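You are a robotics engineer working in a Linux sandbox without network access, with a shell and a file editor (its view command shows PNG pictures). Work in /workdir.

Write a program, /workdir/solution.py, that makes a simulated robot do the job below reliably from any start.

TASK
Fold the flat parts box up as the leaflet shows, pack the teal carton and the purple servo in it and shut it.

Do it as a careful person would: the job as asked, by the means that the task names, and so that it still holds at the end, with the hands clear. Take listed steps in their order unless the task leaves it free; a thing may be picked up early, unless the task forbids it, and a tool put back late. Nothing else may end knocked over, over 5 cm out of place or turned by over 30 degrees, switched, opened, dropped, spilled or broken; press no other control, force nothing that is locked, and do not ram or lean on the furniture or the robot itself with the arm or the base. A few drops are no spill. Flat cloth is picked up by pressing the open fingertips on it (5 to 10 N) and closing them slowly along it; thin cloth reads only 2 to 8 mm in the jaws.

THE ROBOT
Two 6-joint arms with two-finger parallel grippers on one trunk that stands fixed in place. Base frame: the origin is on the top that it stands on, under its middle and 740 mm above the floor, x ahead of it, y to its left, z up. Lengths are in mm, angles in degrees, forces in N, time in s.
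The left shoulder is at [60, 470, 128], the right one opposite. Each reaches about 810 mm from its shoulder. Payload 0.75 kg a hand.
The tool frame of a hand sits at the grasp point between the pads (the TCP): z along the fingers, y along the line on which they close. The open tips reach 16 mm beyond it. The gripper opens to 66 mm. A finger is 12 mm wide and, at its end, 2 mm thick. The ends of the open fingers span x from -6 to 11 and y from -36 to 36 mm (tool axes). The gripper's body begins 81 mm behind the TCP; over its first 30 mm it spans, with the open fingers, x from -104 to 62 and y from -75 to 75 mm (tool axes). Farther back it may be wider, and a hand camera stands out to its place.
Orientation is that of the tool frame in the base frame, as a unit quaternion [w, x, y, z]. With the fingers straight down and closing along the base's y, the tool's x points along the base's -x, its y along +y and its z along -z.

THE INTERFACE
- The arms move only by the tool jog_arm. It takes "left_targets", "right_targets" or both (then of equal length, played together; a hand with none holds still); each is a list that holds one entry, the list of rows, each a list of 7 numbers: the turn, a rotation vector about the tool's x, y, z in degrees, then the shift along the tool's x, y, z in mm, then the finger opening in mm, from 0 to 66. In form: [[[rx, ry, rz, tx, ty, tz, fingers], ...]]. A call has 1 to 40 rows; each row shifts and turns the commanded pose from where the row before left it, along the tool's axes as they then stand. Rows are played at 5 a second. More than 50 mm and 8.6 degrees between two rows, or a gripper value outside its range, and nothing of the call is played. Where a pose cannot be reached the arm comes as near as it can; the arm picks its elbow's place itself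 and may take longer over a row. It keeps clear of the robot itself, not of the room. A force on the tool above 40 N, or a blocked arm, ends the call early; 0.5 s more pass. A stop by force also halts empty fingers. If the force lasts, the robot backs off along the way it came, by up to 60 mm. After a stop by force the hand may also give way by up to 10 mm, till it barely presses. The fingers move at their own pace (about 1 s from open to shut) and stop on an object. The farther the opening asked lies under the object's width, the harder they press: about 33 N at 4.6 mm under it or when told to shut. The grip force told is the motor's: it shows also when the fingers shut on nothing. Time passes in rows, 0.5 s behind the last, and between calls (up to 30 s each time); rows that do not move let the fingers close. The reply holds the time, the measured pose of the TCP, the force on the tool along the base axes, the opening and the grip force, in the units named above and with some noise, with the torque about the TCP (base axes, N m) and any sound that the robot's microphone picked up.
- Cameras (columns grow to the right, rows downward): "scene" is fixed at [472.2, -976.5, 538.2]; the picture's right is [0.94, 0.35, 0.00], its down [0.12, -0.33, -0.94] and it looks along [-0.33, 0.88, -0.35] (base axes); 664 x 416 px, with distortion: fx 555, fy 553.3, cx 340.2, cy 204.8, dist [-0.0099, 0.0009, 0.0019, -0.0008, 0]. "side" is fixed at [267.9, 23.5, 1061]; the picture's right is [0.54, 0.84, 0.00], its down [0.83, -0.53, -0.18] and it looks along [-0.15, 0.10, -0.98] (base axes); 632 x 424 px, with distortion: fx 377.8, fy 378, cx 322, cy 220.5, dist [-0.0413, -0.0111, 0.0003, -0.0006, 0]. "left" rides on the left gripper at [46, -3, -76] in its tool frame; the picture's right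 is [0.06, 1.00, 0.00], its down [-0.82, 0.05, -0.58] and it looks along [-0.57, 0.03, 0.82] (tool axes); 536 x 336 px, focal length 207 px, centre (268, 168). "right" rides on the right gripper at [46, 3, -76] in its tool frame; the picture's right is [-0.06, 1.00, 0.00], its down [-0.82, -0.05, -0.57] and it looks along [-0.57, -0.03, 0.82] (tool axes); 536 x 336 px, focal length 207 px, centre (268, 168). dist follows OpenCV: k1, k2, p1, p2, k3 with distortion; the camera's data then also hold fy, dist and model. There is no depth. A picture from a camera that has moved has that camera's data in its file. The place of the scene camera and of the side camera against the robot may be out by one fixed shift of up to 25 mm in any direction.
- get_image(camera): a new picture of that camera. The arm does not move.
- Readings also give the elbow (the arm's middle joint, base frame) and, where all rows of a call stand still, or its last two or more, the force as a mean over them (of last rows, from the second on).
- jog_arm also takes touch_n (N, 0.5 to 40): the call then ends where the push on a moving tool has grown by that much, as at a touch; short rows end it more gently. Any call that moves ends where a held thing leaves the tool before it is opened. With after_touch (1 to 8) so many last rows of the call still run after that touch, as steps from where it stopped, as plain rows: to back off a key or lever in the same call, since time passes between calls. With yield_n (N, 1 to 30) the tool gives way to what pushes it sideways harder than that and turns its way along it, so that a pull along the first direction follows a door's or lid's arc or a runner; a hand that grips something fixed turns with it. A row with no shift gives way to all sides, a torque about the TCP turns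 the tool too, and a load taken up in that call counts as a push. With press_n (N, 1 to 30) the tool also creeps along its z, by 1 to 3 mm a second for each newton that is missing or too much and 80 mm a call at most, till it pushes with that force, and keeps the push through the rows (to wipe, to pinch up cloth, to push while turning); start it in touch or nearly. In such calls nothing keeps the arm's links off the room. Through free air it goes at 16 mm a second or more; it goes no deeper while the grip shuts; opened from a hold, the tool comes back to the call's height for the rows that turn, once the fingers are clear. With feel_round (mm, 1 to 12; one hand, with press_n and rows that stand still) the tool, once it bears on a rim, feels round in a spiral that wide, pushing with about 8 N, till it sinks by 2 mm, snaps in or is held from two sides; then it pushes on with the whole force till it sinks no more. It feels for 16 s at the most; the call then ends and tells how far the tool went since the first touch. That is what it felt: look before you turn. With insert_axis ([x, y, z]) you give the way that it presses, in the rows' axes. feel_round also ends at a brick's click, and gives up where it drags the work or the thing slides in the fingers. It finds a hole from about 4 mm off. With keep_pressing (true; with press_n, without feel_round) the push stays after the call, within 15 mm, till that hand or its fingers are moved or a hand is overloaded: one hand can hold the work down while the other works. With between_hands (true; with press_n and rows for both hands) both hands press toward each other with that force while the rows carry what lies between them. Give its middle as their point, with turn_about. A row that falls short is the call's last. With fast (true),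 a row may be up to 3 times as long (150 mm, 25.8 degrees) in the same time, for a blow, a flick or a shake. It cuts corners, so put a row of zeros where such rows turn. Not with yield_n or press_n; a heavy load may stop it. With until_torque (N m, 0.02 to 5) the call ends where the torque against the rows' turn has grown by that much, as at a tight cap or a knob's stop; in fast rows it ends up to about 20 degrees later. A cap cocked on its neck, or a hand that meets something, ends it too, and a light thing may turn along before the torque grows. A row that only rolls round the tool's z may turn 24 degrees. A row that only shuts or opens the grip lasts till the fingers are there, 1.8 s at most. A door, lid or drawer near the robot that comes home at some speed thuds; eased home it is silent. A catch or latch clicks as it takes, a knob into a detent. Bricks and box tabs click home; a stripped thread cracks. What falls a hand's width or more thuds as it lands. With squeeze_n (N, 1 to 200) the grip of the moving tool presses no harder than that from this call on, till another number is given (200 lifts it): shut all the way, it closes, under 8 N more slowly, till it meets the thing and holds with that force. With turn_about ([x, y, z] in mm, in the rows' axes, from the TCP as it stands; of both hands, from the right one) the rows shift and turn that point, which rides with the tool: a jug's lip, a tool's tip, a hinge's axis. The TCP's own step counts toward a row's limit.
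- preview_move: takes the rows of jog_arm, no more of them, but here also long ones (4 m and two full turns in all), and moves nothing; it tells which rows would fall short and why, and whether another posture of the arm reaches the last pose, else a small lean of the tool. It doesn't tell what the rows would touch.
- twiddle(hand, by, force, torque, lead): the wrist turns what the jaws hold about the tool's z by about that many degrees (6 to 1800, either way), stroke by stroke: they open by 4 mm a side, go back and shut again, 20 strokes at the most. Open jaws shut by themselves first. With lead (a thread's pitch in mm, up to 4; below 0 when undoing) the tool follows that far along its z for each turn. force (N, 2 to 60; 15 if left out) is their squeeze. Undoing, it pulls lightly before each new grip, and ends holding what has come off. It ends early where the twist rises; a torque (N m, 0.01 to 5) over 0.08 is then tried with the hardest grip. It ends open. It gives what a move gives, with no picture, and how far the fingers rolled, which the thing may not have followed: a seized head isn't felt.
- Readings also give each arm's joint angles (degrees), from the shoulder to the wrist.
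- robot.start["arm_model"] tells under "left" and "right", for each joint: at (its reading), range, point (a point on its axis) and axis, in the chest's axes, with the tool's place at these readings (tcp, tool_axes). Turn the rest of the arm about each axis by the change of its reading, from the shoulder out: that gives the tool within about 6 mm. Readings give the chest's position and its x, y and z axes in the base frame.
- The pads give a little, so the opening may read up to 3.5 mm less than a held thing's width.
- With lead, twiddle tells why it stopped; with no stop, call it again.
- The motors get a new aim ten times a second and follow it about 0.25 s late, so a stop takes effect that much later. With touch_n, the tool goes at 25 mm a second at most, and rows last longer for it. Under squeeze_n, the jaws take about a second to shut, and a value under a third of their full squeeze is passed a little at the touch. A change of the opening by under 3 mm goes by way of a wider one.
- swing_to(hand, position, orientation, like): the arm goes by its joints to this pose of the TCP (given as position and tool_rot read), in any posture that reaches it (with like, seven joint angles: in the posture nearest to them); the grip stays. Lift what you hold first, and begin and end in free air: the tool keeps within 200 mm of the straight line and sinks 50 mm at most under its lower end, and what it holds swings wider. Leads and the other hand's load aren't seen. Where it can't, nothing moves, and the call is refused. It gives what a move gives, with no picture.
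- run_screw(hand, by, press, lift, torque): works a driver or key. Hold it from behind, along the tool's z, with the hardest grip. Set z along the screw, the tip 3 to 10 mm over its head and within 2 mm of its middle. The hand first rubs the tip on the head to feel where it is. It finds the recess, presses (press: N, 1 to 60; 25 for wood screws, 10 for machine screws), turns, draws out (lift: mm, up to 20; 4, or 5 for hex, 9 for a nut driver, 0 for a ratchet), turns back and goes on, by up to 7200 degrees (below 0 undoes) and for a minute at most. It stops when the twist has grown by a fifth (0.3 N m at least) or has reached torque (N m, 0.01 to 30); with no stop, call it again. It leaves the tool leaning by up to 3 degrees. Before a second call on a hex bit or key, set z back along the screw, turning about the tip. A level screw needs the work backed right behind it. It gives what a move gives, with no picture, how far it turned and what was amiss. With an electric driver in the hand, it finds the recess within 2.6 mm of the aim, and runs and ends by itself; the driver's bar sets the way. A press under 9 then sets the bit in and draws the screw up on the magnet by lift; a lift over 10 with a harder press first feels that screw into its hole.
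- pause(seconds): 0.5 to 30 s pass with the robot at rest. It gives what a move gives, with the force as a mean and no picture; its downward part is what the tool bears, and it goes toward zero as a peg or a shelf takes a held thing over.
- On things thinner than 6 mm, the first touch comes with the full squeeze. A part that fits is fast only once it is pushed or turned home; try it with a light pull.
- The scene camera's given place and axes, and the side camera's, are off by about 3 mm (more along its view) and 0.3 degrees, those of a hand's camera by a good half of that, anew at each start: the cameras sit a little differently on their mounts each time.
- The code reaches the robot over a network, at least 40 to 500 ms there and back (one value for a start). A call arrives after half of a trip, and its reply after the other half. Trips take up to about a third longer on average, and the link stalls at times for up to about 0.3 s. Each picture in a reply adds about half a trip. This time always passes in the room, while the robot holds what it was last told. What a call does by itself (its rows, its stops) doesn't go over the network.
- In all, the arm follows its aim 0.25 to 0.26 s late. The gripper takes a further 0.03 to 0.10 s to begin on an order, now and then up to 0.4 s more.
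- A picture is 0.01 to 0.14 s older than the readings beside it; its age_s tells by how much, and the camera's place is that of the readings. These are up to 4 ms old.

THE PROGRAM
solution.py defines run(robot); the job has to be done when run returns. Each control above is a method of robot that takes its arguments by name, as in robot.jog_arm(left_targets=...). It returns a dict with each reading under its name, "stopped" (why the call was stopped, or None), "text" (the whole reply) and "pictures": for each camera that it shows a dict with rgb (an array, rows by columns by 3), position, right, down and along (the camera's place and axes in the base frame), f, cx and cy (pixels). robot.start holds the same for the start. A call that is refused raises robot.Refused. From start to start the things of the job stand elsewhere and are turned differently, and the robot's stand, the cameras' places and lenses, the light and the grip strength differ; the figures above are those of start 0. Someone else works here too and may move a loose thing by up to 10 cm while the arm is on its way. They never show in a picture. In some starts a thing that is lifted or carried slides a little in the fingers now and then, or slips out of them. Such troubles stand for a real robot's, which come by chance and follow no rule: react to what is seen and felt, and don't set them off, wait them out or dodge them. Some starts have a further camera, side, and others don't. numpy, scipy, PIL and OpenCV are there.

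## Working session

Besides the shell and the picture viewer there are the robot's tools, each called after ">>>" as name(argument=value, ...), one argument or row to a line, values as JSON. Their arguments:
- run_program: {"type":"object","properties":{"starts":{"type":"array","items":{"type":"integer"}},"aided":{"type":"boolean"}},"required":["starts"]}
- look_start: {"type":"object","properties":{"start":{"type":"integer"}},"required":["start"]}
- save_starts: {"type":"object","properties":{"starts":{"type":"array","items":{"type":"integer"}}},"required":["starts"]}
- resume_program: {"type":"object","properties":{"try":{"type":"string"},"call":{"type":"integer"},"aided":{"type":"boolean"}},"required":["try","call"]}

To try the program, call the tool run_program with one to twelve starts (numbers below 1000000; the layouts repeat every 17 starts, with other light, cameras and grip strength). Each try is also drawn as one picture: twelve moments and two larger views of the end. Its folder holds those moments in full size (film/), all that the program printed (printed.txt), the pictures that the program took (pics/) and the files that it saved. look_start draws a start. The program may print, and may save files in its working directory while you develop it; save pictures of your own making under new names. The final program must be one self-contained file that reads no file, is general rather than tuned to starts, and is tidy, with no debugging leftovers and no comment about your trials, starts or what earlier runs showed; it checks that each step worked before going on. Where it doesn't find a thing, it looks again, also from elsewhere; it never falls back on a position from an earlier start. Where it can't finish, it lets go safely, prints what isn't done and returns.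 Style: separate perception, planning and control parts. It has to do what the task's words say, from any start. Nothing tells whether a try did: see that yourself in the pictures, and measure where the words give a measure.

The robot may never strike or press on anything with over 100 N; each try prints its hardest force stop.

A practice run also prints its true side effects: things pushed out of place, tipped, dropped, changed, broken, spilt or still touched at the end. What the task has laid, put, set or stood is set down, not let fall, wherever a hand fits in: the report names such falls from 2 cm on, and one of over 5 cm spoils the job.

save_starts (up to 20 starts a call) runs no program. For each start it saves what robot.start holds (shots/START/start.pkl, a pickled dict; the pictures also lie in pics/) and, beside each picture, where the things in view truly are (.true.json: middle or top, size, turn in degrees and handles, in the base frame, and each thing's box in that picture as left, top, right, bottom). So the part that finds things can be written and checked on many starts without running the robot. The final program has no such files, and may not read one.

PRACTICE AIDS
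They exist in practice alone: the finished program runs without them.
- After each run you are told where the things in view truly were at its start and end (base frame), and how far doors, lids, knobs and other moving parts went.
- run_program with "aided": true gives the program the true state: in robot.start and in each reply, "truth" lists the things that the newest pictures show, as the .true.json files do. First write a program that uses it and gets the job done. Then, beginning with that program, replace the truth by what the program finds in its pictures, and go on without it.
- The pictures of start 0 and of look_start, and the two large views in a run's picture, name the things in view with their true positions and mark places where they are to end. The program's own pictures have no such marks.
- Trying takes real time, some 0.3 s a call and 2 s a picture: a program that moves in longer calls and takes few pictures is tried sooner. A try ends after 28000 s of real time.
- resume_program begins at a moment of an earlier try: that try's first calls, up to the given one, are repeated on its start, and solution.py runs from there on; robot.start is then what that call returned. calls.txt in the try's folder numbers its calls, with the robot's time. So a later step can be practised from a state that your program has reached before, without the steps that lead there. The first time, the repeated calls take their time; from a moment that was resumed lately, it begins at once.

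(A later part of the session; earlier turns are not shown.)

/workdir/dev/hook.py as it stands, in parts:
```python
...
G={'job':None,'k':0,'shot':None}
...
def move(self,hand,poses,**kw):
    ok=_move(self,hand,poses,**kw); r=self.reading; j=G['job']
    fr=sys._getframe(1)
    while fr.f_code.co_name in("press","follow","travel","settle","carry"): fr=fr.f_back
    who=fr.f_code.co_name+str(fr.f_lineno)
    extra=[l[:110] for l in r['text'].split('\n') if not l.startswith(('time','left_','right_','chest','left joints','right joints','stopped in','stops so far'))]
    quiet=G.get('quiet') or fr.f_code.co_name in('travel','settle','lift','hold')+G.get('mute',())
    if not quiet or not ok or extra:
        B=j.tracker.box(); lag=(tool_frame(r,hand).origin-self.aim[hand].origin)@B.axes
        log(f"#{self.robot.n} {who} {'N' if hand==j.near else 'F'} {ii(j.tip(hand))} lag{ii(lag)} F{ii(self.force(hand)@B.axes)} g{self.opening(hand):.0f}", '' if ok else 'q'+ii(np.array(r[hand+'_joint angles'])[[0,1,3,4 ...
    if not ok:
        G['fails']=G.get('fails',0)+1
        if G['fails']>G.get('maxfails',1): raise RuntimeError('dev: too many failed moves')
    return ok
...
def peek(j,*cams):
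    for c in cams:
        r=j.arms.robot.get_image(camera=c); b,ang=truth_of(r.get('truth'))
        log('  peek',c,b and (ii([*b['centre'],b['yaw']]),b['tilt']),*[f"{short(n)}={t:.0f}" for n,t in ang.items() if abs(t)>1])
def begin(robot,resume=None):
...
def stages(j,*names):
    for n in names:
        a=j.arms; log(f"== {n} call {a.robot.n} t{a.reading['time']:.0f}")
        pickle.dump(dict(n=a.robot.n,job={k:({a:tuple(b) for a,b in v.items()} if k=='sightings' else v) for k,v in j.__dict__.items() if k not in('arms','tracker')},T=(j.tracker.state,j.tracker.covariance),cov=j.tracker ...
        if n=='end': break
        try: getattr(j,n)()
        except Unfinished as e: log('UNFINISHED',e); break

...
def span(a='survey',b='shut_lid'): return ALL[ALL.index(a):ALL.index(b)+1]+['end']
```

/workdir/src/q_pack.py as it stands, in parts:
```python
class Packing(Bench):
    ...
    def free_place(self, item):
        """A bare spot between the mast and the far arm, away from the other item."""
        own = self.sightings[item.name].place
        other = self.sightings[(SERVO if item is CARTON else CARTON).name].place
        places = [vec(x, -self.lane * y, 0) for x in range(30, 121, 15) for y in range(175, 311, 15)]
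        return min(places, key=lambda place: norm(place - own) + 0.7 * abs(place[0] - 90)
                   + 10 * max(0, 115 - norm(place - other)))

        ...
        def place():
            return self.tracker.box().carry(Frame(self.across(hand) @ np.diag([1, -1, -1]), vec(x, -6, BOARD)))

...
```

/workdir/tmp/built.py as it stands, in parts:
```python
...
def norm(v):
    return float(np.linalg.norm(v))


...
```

>>> run_program(
  starts=[23,24,28,32],
  aided=true,
)

```text
start 23: the program ran to its end; ended at 45 s after 26 calls; force stops 0; side effects: none; picture: runs/063_start23/film.png
truly, at the start (base frame, mm): flat parts box middle [23.0, 208.0, 2.0], turned -26.0 degrees; teal carton middle [152.0, -66.0, 8.0], turned 69.0 degrees; flat parts box inside top [23.0, 210.0, 3.0], turned -26.0 degrees; purple servo middle [41.0, -166.0, 10.0], turned -139.0 degrees; flat parts box right lid wing middle [216.0, 359.0, 2.0], turned to 0.0 degrees (shut 90.0, open 0.0); flat parts box lid flap middle [159.0, 494.0, 2.0], turned to 0.0 degrees (shut 90.0, open 0.0); flat parts box lid middle [116.0, 403.0, 2.0], turned to 0.0 degrees (shut 90.0, open 0.0); flat parts box right back ear middle [178.0, 253.0, 2.0], turned to 0.0 degrees (shut 90.0, open 0.0); flat parts box back wall middle [70.0, 308.0, 2.0], turned to -0.0 degrees (shut 90.0, open 0.0); flat parts box right side middle [131.0, 156.0, 2.0], turned to -0.0 degrees (shut 90.0, open 0.0); flat parts box left back ear middle [-40.0, 357.0, 2.0], turned to 0.0 degrees (shut 90.0, open 0.0)
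truly, at the end (base frame, mm): flat parts box middle [23.0, 208.0, 2.0], turned -26.0 degrees; teal carton middle [117.0, -253.0, 8.0], turned 90.0 degrees; flat parts box inside top [23.0, 210.0, 3.0], turned -26.0 degrees; purple servo middle [41.0, -166.0, 10.0], turned -139.0 degrees; flat parts box right back ear middle [178.0, 253.0, 2.0], turned to 0.0 degrees (shut 90.0, open 0.0); flat parts box back wall middle [70.0, 308.0, 2.0], turned to -0.0 degrees (shut 90.0, open 0.0); flat parts box right side middle [131.0, 156.0, 2.0], turned to -0.0 degrees (shut 90.0, open 0.0); flat parts box right lid wing middle [216.0, 359.0, 2.0], turned to 0.0 degrees (shut 90.0, open 0.0); flat parts box lid middle [116.0, 403.0, 2.0], turned to 0.0 degrees (shut 90.0, open 0.0); flat parts box right front ear middle [85.0, 59.0, 2.0], turned to -0.0 degrees (shut 90.0, open 0.0); flat parts box left back ear middle [-40.0, 357.0, 2.0], turned to 0.0 degrees (shut 90.0, open 0.0); flat parts box front wall middle [-25.0, 108.0, 2.0], turned to -0.0 degrees (shut 90.0, open 0.0); flat parts box left side middle [-86.0, 260.0, 2.0], turned to -0.0 degrees (shut 90.0, open 0.0); flat parts box wall top middle [-39.0, 79.0, 2.0], turned to -0.0 degrees (shut 90.0, open 0.0); flat parts box lid flap middle [159.0, 494.0, 2.0], turned to 0.0 degrees (shut 90.0, open 0.0); flat parts box inner wall middle [-53.0, 50.0, 2.0], turned to -0.0 degrees (shut 90.0, open 0.0)
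truly, parts that move: flat parts box right lid wing turns from 90 (shut) to 0 (open) degrees: 0 at the start, 0 to 0 on the way, 0 at the end; flat parts box lid flap turns from 90 (shut) to 0 (open) degrees: 0 at the start, 0 to 0 on the way, 0 at the end; flat parts box lid turns from 90 (shut) to 0 (open) degrees: 0 at the start, 0 to 0 on the way, 0 at the end; flat parts box right back ear turns from 90 (shut) to 0 (open) degrees: 0 at the start, 0 to 0 on the way, 0 at the end; flat parts box back wall turns from 90 (shut) to 0 (open) degrees: -0 at the start, -0 to -0 on the way, -0 at the end; flat parts box right side turns from 90 (shut) to 0 (open) degrees: -0 at the start, -0 to -0 on the way, -0 at the end; flat parts box left back ear turns from 90 (shut) to 0 (open) degrees: 0 at the start, 0 to 0 on the way, 0 at the end; flat parts box right front ear turns from 90 (shut) to 0 (open) degrees: -0 at the start, -0 to -0 on the way, -0 at the end

start 24: the program ran to its end; ended at 42 s after 24 calls; force stops 0; side effects: none; picture: runs/063_start24/film.png
truly, at the start (base frame, mm): flat parts box middle [85.0, -233.0, 2.0], turned 165.0 degrees; teal carton middle [14.0, 109.0, 8.0], turned -81.0 degrees; flat parts box inside top [85.0, -234.0, 3.0], turned 165.0 degrees; purple servo middle [157.0, 244.0, 10.0], turned -11.0 degrees; box leaflet middle [411.0, -149.0, 133.0], turned -88.0 degrees; flat parts box inner wall middle [129.0, -63.0, 2.0], turned to -0.0 degrees (shut 90.0, open 0.0); flat parts box left front ear middle [229.0, -159.0, 2.0], turned to -0.0 degrees (shut 90.0, open 0.0); red t-shirt middle [337.0, 247.0, 40.0]; flat parts box wall top middle [121.0, -94.0, 2.0], turned to -0.0 degrees (shut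 90.0, open 0.0); flat parts box front wall middle [113.0, -125.0, 2.0], turned to -0.0 degrees (shut 90.0, open 0.0); flat parts box left back ear middle [175.0, -367.0, 2.0], turned to 0.0 degrees (shut 90.0, open 0.0); white basket middle [325.0, 265.0, 30.0], turned -90.0 degrees; flat parts box left side middle [202.0, -263.0, 2.0], turned to -0.0 degrees (shut 90.0, open 0.0); folded blue t-shirt middle [320.0, -678.0, 31.0], turned -89.0 degrees; folded blue t-shirt middle [328.0, -673.0, 10.0], turned -91.0 degrees; flat parts box right front ear middle [-4.0, -98.0, 2.0], turned to -0.0 degrees (shut 90.0, open 0.0)
truly, at the end (base frame, mm): flat parts box middle [85.0, -233.0, 2.0], turned 165.0 degrees; teal carton middle [76.0, 184.0, 8.0], turned -89.0 degrees; flat parts box inside top [85.0, -234.0, 3.0], turned 165.0 degrees; purple servo middle [157.0, 244.0, 10.0], turned -11.0 degrees; red t-shirt middle [337.0, 247.0, 40.0]; flat parts box left side middle [202.0, -263.0, 2.0], turned to -0.0 degrees (shut 90.0, open 0.0); white basket middle [325.0, 265.0, 30.0], turned -90.0 degrees; flat parts box left front ear middle [229.0, -159.0, 2.0], turned to -0.0 degrees (shut 90.0, open 0.0); flat parts box front wall middle [113.0, -125.0, 2.0], turned to -0.0 degrees (shut 90.0, open 0.0); flat parts box left back ear middle [175.0, -367.0, 2.0], turned to 0.0 degrees (shut 90.0, open 0.0); flat parts box back wall middle [57.0, -340.0, 2.0], turned to -0.0 degrees (shut 90.0, open 0.0); flat parts box wall top middle [121.0, -94.0, 2.0], turned to -0.0 degrees (shut 90.0, open 0.0); flat parts box right side middle [-32.0, -202.0, 2.0], turned to -0.0 degrees (shut 90.0, open 0.0); flat parts box inner wall middle [129.0, -63.0, 2.0], turned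 to -0.0 degrees (shut 90.0, open 0.0); flat parts box right front ear middle [-4.0, -98.0, 2.0], turned to -0.0 degrees (shut 90.0, open 0.0); flat parts box right back ear middle [-58.0, -307.0, 2.0], turned to 0.0 degrees (shut 90.0, open 0.0)
truly, parts that move: flat parts box inner wall turns from 90 (shut) to 0 (open) degrees: -0 at the start, -0 to -0 on the way, -0 at the end; flat parts box left front ear turns from 90 (shut) to 0 (open) degrees: -0 at the start, -0 to -0 on the way, -0 at the end; flat parts box wall top turns from 90 (shut) to 0 (open) degrees: -0 at the start, -0 to -0 on the way, -0 at the end; flat parts box front wall turns from 90 (shut) to 0 (open) degrees: -0 at the start, -0 to -0 on the way, -0 at the end; flat parts box left back ear turns from 90 (shut) to 0 (open) degrees: 0 at the start, 0 to 0 on the way, 0 at the end; flat parts box left side turns from 90 (shut) to 0 (open) degrees: -0 at the start, -0 to -0 on the way, -0 at the end; flat parts box right front ear turns from 90 (shut) to 0 (open) degrees: -0 at the start, -0 to -0 on the way, -0 at the end; flat parts box back wall turns from 90 (shut) to 0 (open) degrees: -0 at the start, -0 to -0 on the way, -0 at the end

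start 28: the program ran to its end; ended at 43 s after 23 calls; force stops 0; side effects: none; picture: runs/063_start28/film.png
truly, at the start (base frame, mm): flat parts box middle [43.0, -183.0, 2.0], turned 154.0 degrees; teal carton middle [48.0, 259.0, 8.0], turned -149.0 degrees; flat parts box inside top [42.0, -184.0, 3.0], turned 154.0 degrees; purple servo middle [77.0, 79.0, 10.0], turned 63.0 degrees; box leaflet middle [411.0, -232.0, 133.0], turned -102.0 degrees; flat parts box left back ear middle [104.0, -332.0, 2.0], turned to 0.0 degrees (shut 90.0, open 0.0); flat parts box left side middle [151.0, -236.0, 2.0], turned to -0.0 degrees (shut 90.0, open 0.0); red t-shirt middle [287.0, 197.0, 40.0]; white basket middle [275.0, 215.0, 30.0], turned -90.0 degrees; flat parts box left front ear middle [199.0, -139.0, 2.0], turned to -0.0 degrees (shut 90.0, open 0.0); folded blue t-shirt middle [270.0, -728.0, 31.0], turned -89.0 degrees; folded blue t-shirt middle [278.0, -723.0, 10.0], turned -91.0 degrees; teal t-shirt middle [508.0, -737.0, 40.0]; flat parts box back wall middle [-6.0, -282.0, 2.0], turned to -0.0 degrees (shut 90.0, open 0.0)
truly, at the end (base frame, mm): flat parts box middle [43.0, -183.0, 2.0], turned 154.0 degrees; teal carton middle [48.0, 259.0, 8.0], turned -149.0 degrees; flat parts box inside top [42.0, -184.0, 3.0], turned 154.0 degrees; purple servo middle [114.0, 166.0, 10.0], turned 92.0 degrees; red t-shirt middle [291.0, 198.0, 39.0]; white basket middle [279.0, 216.0, 30.0], turned -90.0 degrees; flat parts box left side middle [151.0, -236.0, 2.0], turned to -0.0 degrees (shut 90.0, open 0.0); flat parts box left back ear middle [104.0, -332.0, 2.0], turned to 0.0 degrees (shut 90.0, open 0.0); flat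 parts box left front ear middle [199.0, -139.0, 2.0], turned to -0.0 degrees (shut 90.0, open 0.0); flat parts box back wall middle [-6.0, -282.0, 2.0], turned to -0.0 degrees (shut 90.0, open 0.0); flat parts box front wall middle [92.0, -83.0, 2.0], turned to -0.0 degrees (shut 90.0, open 0.0); flat parts box wall top middle [106.0, -54.0, 2.0], turned to -0.0 degrees (shut 90.0, open 0.0); box leaflet middle [411.0, -232.0, 133.0], turned -102.0 degrees; flat parts box lid middle [-52.0, -377.0, 2.0], turned to -0.0 degrees (shut 90.0, open 0.0); flat parts box inner wall middle [120.0, -26.0, 2.0], turned to -0.0 degrees (shut 90.0, open 0.0); flat parts box right side middle [-65.0, -129.0, 2.0], turned to -0.0 degrees (shut 90.0, open 0.0)
truly, parts that move: flat parts box left back ear turns from 90 (shut) to 0 (open) degrees: 0 at the start, 0 to 0 on the way, 0 at the end; flat parts box left side turns from 90 (shut) to 0 (open) degrees: -0 at the start, -0 to -0 on the way, -0 at the end; flat parts box left front ear turns from 90 (shut) to 0 (open) degrees: -0 at the start, -0 to -0 on the way, -0 at the end; flat parts box back wall turns from 90 (shut) to 0 (open) degrees: -0 at the start, -0 to -0 on the way, -0 at the end; flat parts box front wall turns from 90 (shut) to 0 (open) degrees: -0 at the start, -0 to -0 on the way, -0 at the end; flat parts box wall top turns from 90 (shut) to 0 (open) degrees: -0 at the start, -0 to -0 on the way, -0 at the end; flat parts box lid turns from 90 (shut) to 0 (open) degrees: -0 at the start, -0 to -0 on the way, -0 at the end; flat parts box inner wall turns from 90 (shut) to 0 (open) degrees: -0 at the start, -0 to -0 on the way, -0 at the end

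start 32: the program ran to its end; ended at 49 s after 23 calls; force stops 0; side effects: none; picture: runs/063_start32/film.png
truly, at the start (base frame, mm): flat parts box middle [136.0, -226.0, 2.0], turned 178.0 degrees; teal carton middle [133.0, 76.0, 8.0], turned 170.0 degrees; flat parts box inside top [136.0, -227.0, 3.0], turned 178.0 degrees; purple servo middle [107.0, 202.0, 10.0], turned 166.0 degrees; box leaflet middle [420.0, -307.0, 133.0], turned -88.0 degrees; flat parts box left front ear middle [260.0, -122.0, 2.0], turned to -0.0 degrees (shut 90.0, open 0.0); flat parts box inner wall middle [141.0, -51.0, 2.0], turned to -0.0 degrees (shut 90.0, open 0.0); flat parts box wall top middle [140.0, -83.0, 2.0], turned to -0.0 degrees (shut 90.0, open 0.0); flat parts box front wall middle [139.0, -115.0, 2.0], turned to -0.0 degrees (shut 90.0, open 0.0); red t-shirt middle [337.0, 247.0, 40.0]; flat parts box left side middle [256.0, -230.0, 2.0], turned to 0.0 degrees (shut 90.0, open 0.0); flat parts box left back ear middle [253.0, -337.0, 2.0], turned to 0.0 degrees (shut 90.0, open 0.0); white basket middle [325.0, 265.0, 30.0], turned -90.0 degrees; flat parts box left lid wing middle [238.0, -449.0, 2.0], turned to 0.0 degrees (shut 90.0, open 0.0); flat parts box back wall middle [132.0, -336.0, 2.0], turned to -0.0 degrees (shut 90.0, open 0.0); flat parts box right front ear middle [19.0, -114.0, 2.0], turned to -0.0 degrees (shut 90.0, open 0.0)
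truly, at the end (base frame, mm): flat parts box middle [136.0, -226.0, 2.0], turned 178.0 degrees; teal carton middle [99.0, 314.0, 8.0], turned 89.0 degrees; flat parts box inside top [136.0, -227.0, 3.0], turned 178.0 degrees; purple servo middle [107.0, 202.0, 10.0], turned 166.0 degrees; red t-shirt middle [337.0, 247.0, 40.0]; white basket middle [325.0, 265.0, 30.0], turned -90.0 degrees; flat parts box back wall middle [132.0, -336.0, 2.0], turned to -0.0 degrees (shut 90.0, open 0.0); flat parts box right side middle [15.0, -222.0, 2.0], turned to -0.0 degrees (shut 90.0, open 0.0); flat parts box left side middle [256.0, -230.0, 2.0], turned to 0.0 degrees (shut 90.0, open 0.0); flat parts box front wall middle [139.0, -115.0, 2.0], turned to -0.0 degrees (shut 90.0, open 0.0); flat parts box right back ear middle [12.0, -329.0, 2.0], turned to 0.0 degrees (shut 90.0, open 0.0); flat parts box left back ear middle [253.0, -337.0, 2.0], turned to 0.0 degrees (shut 90.0, open 0.0); flat parts box wall top middle [140.0, -83.0, 2.0], turned to -0.0 degrees (shut 90.0, open 0.0); flat parts box right front ear middle [19.0, -114.0, 2.0], turned to -0.0 degrees (shut 90.0, open 0.0); flat parts box left front ear middle [260.0, -122.0, 2.0], turned to -0.0 degrees (shut 90.0, open 0.0); flat parts box lid middle [129.0, -442.0, 2.0], turned to 0.0 degrees (shut 90.0, open 0.0)
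truly, parts that move: flat parts box left front ear turns from 90 (shut) to 0 (open) degrees: -0 at the start, -0 to -0 on the way, -0 at the end; flat parts box inner wall turns from 90 (shut) to 0 (open) degrees: -0 at the start, -0 to -0 on the way, -0 at the end; flat parts box wall top turns from 90 (shut) to 0 (open) degrees: -0 at the start, -0 to -0 on the way, -0 at the end; flat parts box front wall turns from 90 (shut) to 0 (open) degrees: -0 at the start, -0 to -0 on the way, -0 at the end; flat parts box left side turns from 90 (shut) to 0 (open) degrees: 0 at the start, 0 to 0 on the way, 0 at the end; flat parts box left back ear turns from 90 (shut) to 0 (open) degrees: 0 at the start, 0 to 0 on the way, 0 at the end; flat parts box left lid wing turns from 90 (shut) to 0 (open) degrees: 0 at the start, 0 to 0 on the way, 0 at the end; flat parts box back wall turns from 90 (shut) to 0 (open) degrees: -0 at the start, -0 to -0 on the way, -0 at the end
```

```bash
cd /workdir; W=170 dev/L
```

```text
/workdir/runs/063_start23
== survey call 0 t0
 survey [('left', '(20 204 -24)', '(38 157)'), ('right', '(-43 -25 165)', '(1 53)')]
 spot teal carton ('(168 -70 69)', 0.66) ['(152 -66 8 69 0)']
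 spot purple servo None ['(41 -166 10 -139 0)']
 spot purple servo ('(45 -172 240)', 0.42) ['(41 -166 10 -139 0)']
== clear_work_place call 4 t7
 spot purple servo ('(48 -160 218)', 0.43) ['(41 -166 10 -139 0)']
 spot teal carton ('(159 -68 69)', 0.71) ['(152 -66 8 69 0)']
 spot teal carton ('(158 -68 69)', 0.74) ['(152 -66 8 69 0)']
 spot teal carton ('(157 -67 69)', 0.73) ['(152 -66 8 69 0)']
 touch 2
 set down (121 -253 2) (-0 1 16)
 spot teal carton ('(126 -255 92)', 0.67) ['(117 -253 8 90 0)']
== end call 26 t45
26 44.8 s jog_arm
/workdir/runs/063_start24
== survey call 0 t0
 survey [('left', '(203 37 -21)', '(-11 259)'), ('right', '(67 -221 156)', '(59 176)')]
 spot teal carton ('(23 116 99)', 0.32) ['(14 109 8 -81 0)']
 spot purple servo ('(170 242 -14)', 0.46) ['(157 244 10 -11 0)']
== clear_work_place call 4 t7
 spot teal carton ('(17 106 -82)', 0.79) ['(14 109 8 -81 0)']
 spot teal carton ('(17 106 -82)', 0.7) ['(14 109 8 -81 0)']
 spot teal carton ('(14 105 -82)', 0.85) ['(14 109 8 -81 0)']
 touch 7
 set down (75 179 6) (0 0 8)
 spot teal carton ('(80 182 -92)', 0.74) ['(76 184 8 -89 0)']
== end call 24 t42
24 41.5 s jog_arm
/workdir/runs/063_start28
== survey call 0 t0
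 survey [('left', '(174 55 -29)', '(-6 213)'), ('right', '(46 -172 152)', '(82 213)')]
 spot teal carton ('(77 272 30)', 0.79) ['(48 259 8 -149 0)']
 spot purple servo None ['(77 79 10 63 0)']
 spot purple servo ('(94 92 255)', 0.48) ['(77 79 10 63 0)']
== clear_work_place call 4 t7
 spot purple servo ('(93 87 62)', 0.37) ['(77 79 10 63 0)']
 spot purple servo ('(93 86 60)', 0.44) ['(77 79 10 63 0)']
 spot purple servo ('(89 85 57)', 0.52) ['(77 79 10 63 0)']
 touch 0
 set down (121 177 1) (1 -1 12)
 spot purple servo ('(130 174 87)', 0.47) ['(114 166 10 92 0)']
== end call 23 t43
23 43.1 s jog_arm
/workdir/runs/063_start32
== survey call 0 t0
 survey [('left', '(111 89 -3)', '(6 225)'), ('right', '(148 -219 176)', '(60 174)')]
 spot teal carton ('(107 56 -9)', 0.71) ['(133 76 8 170 0)']
 spot purple servo ('(86 194 165)', 0.26) ['(107 202 10 166 0)']
== clear_work_place call 4 t8
 spot teal carton ('(122 69 -10)', 0.72) ['(133 76 8 170 0)']
 spot teal carton ('(123 70 -10)', 0.64) ['(133 76 8 170 0)']
 spot teal carton ('(126 71 -10)', 0.64) ['(133 76 8 170 0)']
 touch 5
 set down (90 308 3) (0 -2 5)
 spot teal carton ('(83 305 90)', 0.58) ['(99 314 8 89 0)']
== end call 23 t49
23 48.6 s jog_arm
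```

```bash
cd /workdir; python3 - <<'E'
p='/workdir/src/q_pack.py'; s=open(p).read()
s=s.replace("for x in range(30, 121, 15) for y in range(175, 311, 15)]","for x in range(15, 91, 15) for y in range(175, 296, 15)]")
s=s.replace("0.7 * abs(place[0] - 90)","0.7 * abs(place[0] - 75)").replace("max(0, 115 - norm(place - other))","max(0, 110 - norm(place - other))")
open(p,'w').write(s)
E
cat > solution.py <<'E'
exec(open('/workdir/dev/hook.py').read())
def run(robot):
    G['maxfails']=12; G['quiet']=1
    j=begin(robot)
    stages(j,*span()); peek(j,'scene')
E
```

```text
(no output)
```

>>> run_program(
  starts=[39,28,33,36],
  aided=true,
)

```text
start 39: the program ran to its end; ended at 363 s after 229 calls; force stops 0; side effects: post box is still touched; picture: runs/064_start39/film.png
truly, at the start (base frame, mm): flat parts box middle [15.0, 208.0, 2.0], turned 12.0 degrees; teal carton middle [134.0, -162.0, 8.0], turned 127.0 degrees; flat parts box inside top [15.0, 209.0, 3.0], turned 12.0 degrees; purple servo middle [20.0, -163.0, 10.0], turned 43.0 degrees; flat parts box right back ear middle [110.0, 338.0, 2.0], turned to 0.0 degrees (shut 90.0, open 0.0); flat parts box right side middle [133.0, 233.0, 2.0], turned to -0.0 degrees (shut 90.0, open 0.0); flat parts box right front ear middle [155.0, 128.0, 2.0], turned to -0.0 degrees (shut 90.0, open 0.0); flat parts box back wall middle [-8.0, 316.0, 2.0], turned to -0.0 degrees (shut 90.0, open 0.0); flat parts box lid middle [-30.0, 419.0, 2.0], turned to 0.0 degrees (shut 90.0, open 0.0)
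truly, at the end (base frame, mm): flat parts box middle [175.0, 175.0, 1.0], turned 7.0 degrees; teal carton middle [134.0, -162.0, 8.0], turned 127.0 degrees; flat parts box inside top [174.0, 177.0, 3.0], turned 7.0 degrees; purple servo middle [20.0, -163.0, 10.0], turned 43.0 degrees; flat parts box back wall middle [162.0, 285.0, 2.0], turned to 0.2 degrees (shut 90.0, open 0.0); flat parts box left back ear middle [101.0, 246.0, 33.0], turned to 88.5 degrees (shut 90.0, open 0.0); flat parts box right back ear middle [235.0, 264.0, 36.0], turned to 83.8 degrees (shut 90.0, open 0.0); flat parts box left front ear middle [76.0, 61.0, 29.0], turned to -35.5 degrees (shut 90.0, open 0.0); flat parts box left side middle [81.0, 164.0, 31.0], turned to 84.2 degrees (shut 90.0, open 0.0); flat parts box right side middle [272.0, 186.0, 30.0], turned to 76.8 degrees (shut 90.0, open 0.0); flat parts box right front ear middle [253.0, 104.0, 36.0], turned to 86.8 degrees (shut 90.0, open 0.0); flat parts box front wall middle [187.0, 65.0, 2.0], turned to -0.0 degrees (shut 90.0, open 0.0); flat parts box lid middle [150.0, 390.0, 2.0], turned to -0.1 degrees (shut 90.0, open 0.0); flat parts box wall top middle [191.0, 33.0, 2.0], turned to 0.1 degrees (shut 90.0, open 0.0); flat parts box inner wall middle [195.0, 1.0, 2.0], turned to 0.0 degrees (shut 90.0, open 0.0); flat parts box right lid wing middle [258.0, 406.0, 2.0], turned to 0.0 degrees (shut 90.0, open 0.0)
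truly, parts that move: flat parts box right back ear turns from 90 (shut) to 0 (open) degrees: 0 at the start, -58.7 to 151.9 on the way, 83.8 at the end; flat parts box right side turns from 90 (shut) to 0 (open) degrees: -0 at the start, -0 to 154.9 on the way, 76.8 at the end; flat parts box right front ear turns from 90 (shut) to 0 (open) degrees: -0 at the start, -58.7 to 157.3 on the way, 86.8 at the end; flat parts box back wall turns from 90 (shut) to 0 (open) degrees: -0 at the start, -1.7 to 0.3 on the way, 0.2 at the end; flat parts box lid turns from 90 (shut) to 0 (open) degrees: 0 at the start, -0.5 to 0.8 on the way, -0.1 at the end; flat parts box front wall turns from 90 (shut) to 0 (open) degrees: -0 at the start, -0 to 1.6 on the way, -0 at the end; flat parts box wall top turns from 90 (shut) to 0 (open) degrees: -0 at the start, -0 to 0.1 on the way, 0.1 at the end; flat parts box inner wall turns from 90 (shut) to 0 (open) degrees: -0 at the start, -0 to -0 on the way, 0 at the end

start 28: the program ran to its end; ended at 183 s after 112 calls; force stops 0; side effects: none; picture: runs/064_start28/film.png
truly, at the start (base frame, mm): flat parts box middle [43.0, -183.0, 2.0], turned 154.0 degrees; teal carton middle [48.0, 259.0, 8.0], turned -149.0 degrees; flat parts box inside top [42.0, -184.0, 3.0], turned 154.0 degrees; purple servo middle [77.0, 79.0, 10.0], turned 63.0 degrees; box leaflet middle [411.0, -232.0, 133.0], turned -102.0 degrees; flat parts box left back ear middle [104.0, -332.0, 2.0], turned to 0.0 degrees (shut 90.0, open 0.0); flat parts box left side middle [151.0, -236.0, 2.0], turned to -0.0 degrees (shut 90.0, open 0.0); red t-shirt middle [287.0, 197.0, 40.0]; white basket middle [275.0, 215.0,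 30.0], turned -90.0 degrees; flat parts box left front ear middle [199.0, -139.0, 2.0], turned to -0.0 degrees (shut 90.0, open 0.0); folded blue t-shirt middle [270.0, -728.0, 31.0], turned -89.0 degrees; folded blue t-shirt middle [278.0, -723.0, 10.0], turned -91.0 degrees; teal t-shirt middle [508.0, -737.0, 40.0]; flat parts box back wall middle [-6.0, -282.0, 2.0], turned to -0.0 degrees (shut 90.0, open 0.0)
truly, at the end (base frame, mm): flat parts box middle [176.0, -210.0, 2.0], turned 168.0 degrees; teal carton middle [48.0, 259.0, 8.0], turned -149.0 degrees; flat parts box inside top [175.0, -212.0, 3.0], turned 168.0 degrees; purple servo middle [6.0, 168.0, 10.0], turned 92.0 degrees; flat parts box back wall middle [153.0, -318.0, 2.0], turned to 0.0 degrees (shut 90.0, open 0.0); flat parts box left side middle [294.0, -235.0, 2.0], turned to 0.3 degrees (shut 90.0, open 0.0); flat parts box right side middle [58.0, -185.0, 2.0], turned to 0.1 degrees (shut 90.0, open 0.0); flat parts box left back ear middle [271.0, -340.0, 2.0], turned to 0.2 degrees (shut 90.0, open 0.0); flat parts box right back ear middle [36.0, -290.0, 2.0], turned to 0.1 degrees (shut 90.0, open 0.0); flat parts box front wall middle [199.0, -101.0, 2.0], turned to 0.1 degrees (shut 90.0, open 0.0); red t-shirt middle [287.0, 197.0, 40.0]; flat parts box lid middle [131.0, -421.0, 2.0], turned to -0.0 degrees (shut 90.0, open 0.0); white basket middle [275.0, 215.0, 30.0], turned -90.0 degrees; flat parts box wall top middle [205.0, -70.0, 2.0], turned to 0.0 degrees (shut 90.0, open 0.0); flat parts box left front ear middle [316.0, -129.0, 2.0], turned to 0.6 degrees (shut 90.0, open 0.0); flat parts box right front ear middle [80.0, -80.0, 2.0], turned to 0.0 degrees (shut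 90.0, open 0.0)
truly, parts that move: flat parts box left back ear turns from 90 (shut) to 0 (open) degrees: 0 at the start, 0 to 0.2 on the way, 0.2 at the end; flat parts box left side turns from 90 (shut) to 0 (open) degrees: -0 at the start, -0 to 0.5 on the way, 0.3 at the end; flat parts box left front ear turns from 90 (shut) to 0 (open) degrees: -0 at the start, -0 to 0.6 on the way, 0.6 at the end; flat parts box back wall turns from 90 (shut) to 0 (open) degrees: -0 at the start, -0 to 0.1 on the way, 0 at the end; flat parts box front wall turns from 90 (shut) to 0 (open) degrees: -0 at the start, -0 to 0.2 on the way, 0.1 at the end; flat parts box wall top turns from 90 (shut) to 0 (open) degrees: -0 at the start, -0 to -0 on the way, 0 at the end; flat parts box lid turns from 90 (shut) to 0 (open) degrees: -0 at the start, -0.1 to -0 on the way, -0 at the end; flat parts box inner wall turns from 90 (shut) to 0 (open) degrees: -0 at the start, -0 to -0 on the way, 0 at the end

start 33: the program ran to its end; ended at 278 s after 167 calls; force stops 5, the hardest at 46 N; side effects: none; picture: runs/064_start33/film.png
truly, at the start (base frame, mm): flat parts box middle [117.0, -163.0, 2.0], turned -179.0 degrees; teal carton middle [145.0, 144.0, 8.0], turned -62.0 degrees; flat parts box inside top [117.0, -165.0, 3.0], turned -179.0 degrees; purple servo middle [2.0, 213.0, 10.0], turned 125.0 degrees; red t-shirt middle [337.0, 247.0, 40.0]; box leaflet middle [458.0, -215.0, 133.0], turned -110.0 degrees; white basket middle [325.0, 265.0, 30.0], turned -90.0 degrees; flat parts box left front ear middle [236.0, -54.0, 2.0], turned to -0.0 degrees (shut 90.0, open 0.0); flat parts box left side middle [238.0, -162.0, 2.0],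 turned to 0.0 degrees (shut 90.0, open 0.0); flat parts box left back ear middle [239.0, -270.0, 2.0], turned to 0.0 degrees (shut 90.0, open 0.0); flat parts box front wall middle [116.0, -53.0, 2.0], turned to -0.0 degrees (shut 90.0, open 0.0); flat parts box wall top middle [116.0, -20.0, 2.0], turned to -0.0 degrees (shut 90.0, open 0.0); flat parts box inner wall middle [115.0, 12.0, 2.0], turned to -0.0 degrees (shut 90.0, open 0.0); flat parts box back wall middle [118.0, -274.0, 2.0], turned to -0.0 degrees (shut 90.0, open 0.0); flat parts box left lid wing middle [229.0, -382.0, 2.0], turned to 0.0 degrees (shut 90.0, open 0.0); flat parts box right front ear middle [-5.0, -57.0, 2.0], turned to -0.0 degrees (shut 90.0, open 0.0)
truly, at the end (base frame, mm): flat parts box middle [166.0, -217.0, 2.0], turned -173.0 degrees; teal carton middle [145.0, 144.0, 8.0], turned -62.0 degrees; flat parts box inside top [166.0, -219.0, 3.0], turned -173.0 degrees; purple servo middle [2.0, 213.0, 10.0], turned 125.0 degrees; flat parts box right side middle [73.0, -228.0, 31.0], turned to 87.3 degrees (shut 90.0, open 0.0); flat parts box right back ear middle [78.0, -335.0, 30.0], turned to -15.5 degrees (shut 90.0, open 0.0); flat parts box front wall middle [153.0, -107.0, 2.0], turned to -0.0 degrees (shut 90.0, open 0.0); flat parts box left front ear middle [262.0, -106.0, 33.0], turned to -44.9 degrees (shut 90.0, open 0.0); flat parts box wall top middle [149.0, -75.0, 2.0], turned to -0.0 degrees (shut 90.0, open 0.0); flat parts box right front ear middle [58.0, -122.0, 30.0], turned to -6.0 degrees (shut 90.0, open 0.0); flat parts box left side middle [253.0, -207.0, 31.0], turned to 96.1 degrees (shut 90.0, open 0.0); flat parts box inner wall middle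 [145.0, -43.0, 2.0], turned to 0.1 degrees (shut 90.0, open 0.0); flat parts box back wall middle [178.0, -327.0, 2.0], turned to 0.0 degrees (shut 90.0, open 0.0); flat parts box right lid wing middle [82.0, -448.0, 2.0], turned to 0.1 degrees (shut 90.0, open 0.0); flat parts box left back ear middle [285.0, -303.0, 33.0], turned to -44.9 degrees (shut 90.0, open 0.0); flat parts box lid middle [190.0, -432.0, 2.0], turned to -0.0 degrees (shut 90.0, open 0.0)
truly, parts that move: flat parts box left front ear turns from 90 (shut) to 0 (open) degrees: -0 at the start, -78.8 to 0.1 on the way, -44.9 at the end; flat parts box left side turns from 90 (shut) to 0 (open) degrees: 0 at the start, 0 to 161.5 on the way, 96.1 at the end; flat parts box left back ear turns from 90 (shut) to 0 (open) degrees: 0 at the start, -78.9 to 0.2 on the way, -44.9 at the end; flat parts box front wall turns from 90 (shut) to 0 (open) degrees: -0 at the start, -0 to 1.5 on the way, -0 at the end; flat parts box wall top turns from 90 (shut) to 0 (open) degrees: -0 at the start, -0 to -0 on the way, -0 at the end; flat parts box inner wall turns from 90 (shut) to 0 (open) degrees: -0 at the start, -0 to 0.1 on the way, 0.1 at the end; flat parts box back wall turns from 90 (shut) to 0 (open) degrees: -0 at the start, -1.3 to 0.4 on the way, 0 at the end; flat parts box left lid wing turns from 90 (shut) to 0 (open) degrees: 0 at the start, 0 to 0 on the way, 0 at the end

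start 36: the program ran to its end; ended at 378 s after 203 calls; force stops 1, the hardest at 40 N; side effects: post box is still touched; picture: runs/064_start36/film.png
truly, at the start (base frame, mm): flat parts box middle [117.0, -204.0, 2.0], turned 173.0 degrees; teal carton middle [10.0, 172.0, 8.0], turned -75.0 degrees; flat parts box inside top [117.0, -206.0, 3.0], turned 173.0 degrees; purple servo middle [141.0, 80.0, 10.0], turned -123.0 degrees; flat parts box left lid wing middle [200.0, -435.0, 2.0], turned to 0.0 degrees (shut 90.0, open 0.0); red t-shirt middle [337.0, 247.0, 40.0]; flat parts box left back ear middle [224.0, -325.0, 2.0], turned to 0.0 degrees (shut 90.0, open 0.0); folded blue t-shirt middle [320.0, -678.0, 31.0], turned -89.0 degrees; white basket middle [325.0, 265.0, 30.0], turned -90.0 degrees; folded blue t-shirt middle [328.0, -673.0, 10.0], turned -91.0 degrees; box leaflet middle [462.0, -192.0, 133.0], turned -83.0 degrees; flat parts box left side middle [237.0, -218.0, 2.0], turned to 0.0 degrees (shut 90.0, open 0.0); flat parts box lid middle [92.0, -419.0, 2.0], turned to 0.0 degrees (shut 90.0, open 0.0); teal t-shirt middle [558.0, -687.0, 40.0]; flat parts box lid flap middle [80.0, -519.0, 2.0], turned to 0.0 degrees (shut 90.0, open 0.0); flat parts box back wall middle [104.0, -314.0, 2.0], turned to -0.0 degrees (shut 90.0, open 0.0)
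truly, at the end (base frame, mm): flat parts box middle [161.0, -173.0, 1.0], turned -180.0 degrees; teal carton middle [10.0, 172.0, 8.0], turned -75.0 degrees; flat parts box inside top [161.0, -175.0, 3.0], turned -180.0 degrees; purple servo middle [93.0, 257.0, 10.0], turned -87.0 degrees; flat parts box back wall middle [162.0, -284.0, 2.0], turned to 0.2 degrees (shut 90.0, open 0.0); flat parts box left back ear middle [230.0, -251.0, 36.0], turned to 88.7 degrees (shut 90.0, open 0.0); flat parts box right back ear middle [97.0, -253.0, 33.0], turned to 86.6 degrees (shut 90.0, open 0.0); flat parts box right front ear middle [56.0, -68.0, 29.0], turned to -20.2 degrees (shut 90.0, open 0.0); flat parts box left side middle [259.0, -172.0, 30.0], turned to 78.8 degrees (shut 90.0, open 0.0); flat parts box right side middle [67.0, -174.0, 31.0], turned to 84.6 degrees (shut 90.0, open 0.0); flat parts box lid middle [163.0, -389.0, 2.0], turned to -0.2 degrees (shut 90.0, open 0.0); flat parts box front wall middle [161.0, -62.0, 2.0], turned to -0.0 degrees (shut 90.0, open 0.0); flat parts box left front ear middle [229.0, -92.0, 36.0], turned to 85.8 degrees (shut 90.0, open 0.0); flat parts box wall top middle [160.0, -30.0, 2.0], turned to 0.0 degrees (shut 90.0, open 0.0); flat parts box inner wall middle [160.0, 2.0, 2.0], turned to -0.0 degrees (shut 90.0, open 0.0); flat parts box left lid wing middle [272.0, -392.0, 2.0], turned to 0.0 degrees (shut 90.0, open 0.0)
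truly, parts that move: flat parts box left lid wing turns from 90 (shut) to 0 (open) degrees: 0 at the start, 0 to 0.1 on the way, 0 at the end; flat parts box left back ear turns from 90 (shut) to 0 (open) degrees: 0 at the start, -78.5 to 158.4 on the way, 88.7 at the end; flat parts box left side turns from 90 (shut) to 0 (open) degrees: 0 at the start, 0 to 161.1 on the way, 78.8 at the end; flat parts box lid turns from 90 (shut) to 0 (open) degrees: 0 at the start, -0.7 to 0.4 on the way, -0.2 at the end; flat parts box lid flap turns from 90 (shut) to 0 (open) degrees: 0 at the start, 0 to 0 on the way, 0 at the end; flat parts box back wall turns from 90 (shut) to 0 (open) degrees: -0 at the start, -1.8 to 0.2 on the way, 0.2 at the end; flat parts box right side turns from 90 (shut) to 0 (open) degrees: -0 at the start, -0 to 151.1 on the way, 84.6 at the end; flat parts box front wall turns from 90 (shut) to 0 (open) degrees: -0 at the start, -0 to 1.8 on the way, -0 at the end
```

```bash
cd /workdir; for r in runs/064*; do echo $r; grep "==\|UNF\|SNAG" $r/log.txt | cut -c1-100 | tr '\n' ';'; echo; done
```

```text
runs/064_start28
== survey call 0 t0;== clear_work_place call 4 t7;== fold_sides call 22 t41;  SNAG the blank does not slide to the work place;  SNAG the blank does not slide to the work place;  SNAG the blank does not slide to the work place;UNFINISHED the blank is not at the work place: the blank does not slide to the work place;
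runs/064_start33
== survey call 0 t0;== clear_work_place call 4 t7;== fold_sides call 7 t19;  SNAG the right hand could not get to its place;  SNAG the left hand could not get to its place;UNFINISHED a side does not stand: the left hand could not get to its place;
runs/064_start36
== survey call 0 t0;== clear_work_place call 4 t7;== fold_sides call 25 t50;== fold_back_ears call 140 t258;== fold_front_ears call 157 t299;  SNAG the left hand was held up on its way;  SNAG the left hand could not get to its place;  SNAG the left hand could not get to its place;  SNAG the left hand could not get to its place;UNFINISHED a front ear is not turned in: the left hand could not get to its place;
runs/064_start39
== survey call 0 t0;== clear_work_place call 4 t7;== fold_sides call 9 t23;  SNAG the blank does not slide to the work place;== fold_back_ears call 149 t241;== fold_front_ears call 175 t293;  SNAG the right hand was held up on its way;  SNAG the right hand was held up on its way;  SNAG the right hand was held up on its way;  SNAG the right hand was held up on its way;UNFINISHED a front ear is not turned in: the right hand was held up on its way;
```

```bash
cd /workdir; for s in 28 33; do echo; grep -v "spot\|survey" runs/064_start$s/log.txt | sed 's/  */ /g' | cut -c1-190; done
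```

```text
== clear_work_place call 4 t7
 touch 0
 set down (16 176 3) (0 -1 8)
== fold_sides call 22 t41
 SNAG the blank does not slide to the work place
 SNAG the blank does not slide to the work place
 SNAG the blank does not slide to the work place
UNFINISHED the blank is not at the work place: the blank does not slide to the work place
 peek scene ('(176 -210 2 168)', 0)

== clear_work_place call 4 t7
== fold_sides call 7 t19
 holds left 25 (2 -1 25)
 picked 28
 L8r 23/55 (136 -190 176) T(145 -192 179) s-=10/10
 L9r 28/64 (135 -192 175) T(141 -194 177) tilt1 s-=49/49[10]
 swung (45 152) (3 -6 26)
 >fold_s1387 t85 s-=161 s+=0 e--=-77 e+-=1 front=0 top=-0 inner=-0 (-40 -32 28) F(-4 6 26) g25 lean(-25 18) T(141 -194 2 177 0)
 L10r 28/69 (135 -194 176) T(140 -194 177) s-=96/98[2] e--=-45/-25 e-+=-45/-25
 L11r 21/43 (135 -194 176) T(141 -194 177) s-=96/96[10] e--=-45/-25 e-+=-45/-25
 L12r 40/82 (135 -195 176) T(141 -194 177) e--=-45/-44[5] e-+=-45/-46[1]
 L13r 23/63 (139 -200 177) T(141 -194 177) e-+=-45/-46[1]
 picked 27
 L14r 28/57 (155 -200 181) T(158 -192 -179) e-+=-45/-46[1] s+=10/10
 L15r 25/52 (154 -203 181) T(158 -192 -179) e-+=-45/-46[1] s+=58/60[8]
 swung (51 151) (-7 -11 20)
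 >fold_s1387 t147 s-=96 s+=144 e--=-45 e+-=-23 front=0 top=-0 inner=-0 (36 -36 32) F(7 11 20) g25 lean(26 17) T(158 -192 2 -179 0)
 L16r 29/63 (151 -202 181) T(159 -191 -179) e-+=-45/-46[1] s+=86/86[7] e+-=-12/-25 e++=-11/-25
 L17r 46/97 (151 -200 181) T(158 -191 -179) e-+=-45/-46[2] e+-=-12/-13[5] e++=-11/-16[0]
 !101 stopped in row 5 (right hand): the force on the tool passed 
 holds left 25 (0 9 28)
#104 hover976 N (123 -32 57) lag(0 0 0) F(0 2 2) g66 q(98 -2 124 -5 60 16) 
 !105 stopped in row 5 (right hand): the force on the tool passed 
 holds left 25 (1 9 27)
#108 hover976 N (123 -30 52) lag(0 -1 1) F(0 -2 -6) g66 q(97 -2 125 -4 60 15) 
 SNAG the right hand could not get to its place
 L18r 22/47 (155 -213 179) T(158 -206 -179) e-+=-45/-46[2] s+=82/85 e++=-11/-16[0]
 L19r 23/47 (155 -218 179) T(158 -206 -179) e-+=-45/-46[2] s+=78/79[6] e++=-11/-16[0]
 !122 stopped in row 2 (right hand): the force on the tool passed 
 holds left 25 (-1 10 26)
#125 swing1348 N (40 -38 29) lag(2 -1 0) F(2 0 3) g25 q(97 -6 143 -44 41 46) 
 swung (46 151) (-2 -0 3)
 >fold_s1387 t204 s-=96 s+=145 e--=-45 e+-=-23 front=0 top=-0 inner=-0 (40 -38 29) F(2 0 3) g25 lean(25 18) T(162 -209 2 -177 0)
 L20r 18/54 (153 -220 181) T(164 -211 -176) e-+=-45/-46[2] s+=142/76[0] e+-=-19/-25 e++=-19/-25
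 L21r 18/60 (154 -219 182) T(164 -211 -176) e-+=-45/-46[2] s+=141/74[-0] e+-=-19/-25 e++=-18/-25
 L22r 25/86 (153 -216 183) T(164 -211 -176) e-+=-45/-46[7] s+=141/74[-5] e+-=-18/-25 e++=-18/-25
 L23r 24/80 (156 -218 185) T(164 -212 -176) s+=140/82 e+-=-18/-6[1] e++=-17/-24[0]
 L24r 9/33 (159 -221 184) T(164 -212 -175) s+=140/82 e+-=-17/-6[1] e++=-16/-24[0]
 L25r 17/73 (154 -172 185) T(164 -212 -175) s+=139/80[1] e+-=-17/2[-0] e++=-16/-24[0]
 !149 stopped in row 1 (right hand): the force on the tool passed 
 holds left 25 (2 16 29)
#152 swing1348 N (32 -24 35) lag(-1 2 -0) F(2 2 6) g28 q(94 -4 137 -41 41 37) 
 swung (55 149) (-2 -3 6)
 >fold_s1387 t258 s-=96 s+=142 e--=-45 e+-=-11 front=0 top=-0 inner=0 (32 -24 35) F(2 2 6) g28 lean(26 16) T(165 -216 2 -174 0)
 !154 stopped (left hand): the force on the tool passed its limit 
 L26r 25/62 (154 -224 185) T(165 -217 -173) s+=126/96[-0] e+-=1/-25 e++=-16/-25
 L27r 14/42 (156 -223 186) T(166 -217 -173) s+=124/78[2] e+-=1/-25 e++=-16/-25
 L28r 34/94 (154 -221 187) T(166 -217 -173) s+=123/78[-3] e+-=1/-25 e++=-16/-25
 L29r 31/84 (157 -223 188) T(166 -217 -173) s+=122/83 e+-=1/4[0] e++=-16/-14[0]
#165 hold_front1296 F (-25 -69 116) lag(0 0 0) F(-1 7 -7) g46 q(79 24 96 135 2 -128) left hand out of reach, approached as far as the arm can: row 1 (row 1: the arm can't take that pose from
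#166 hold_front1296 F (-26 -69 120) lag(0 0 0) F(-2 6 -7) g66 q(79 23 96 133 2 -126) left hand out of reach, approached as far as the arm can: row 1 (row 1: the arm can't take that pose from
 SNAG the left hand could not get to its place
UNFINISHED a side does not stand: the left hand could not get to its place
 peek scene ('(166 -217 2 -173)', 0) s+=87 e++=-16 e--=-45 e+-=-6 s-=96 e-+=-45
```

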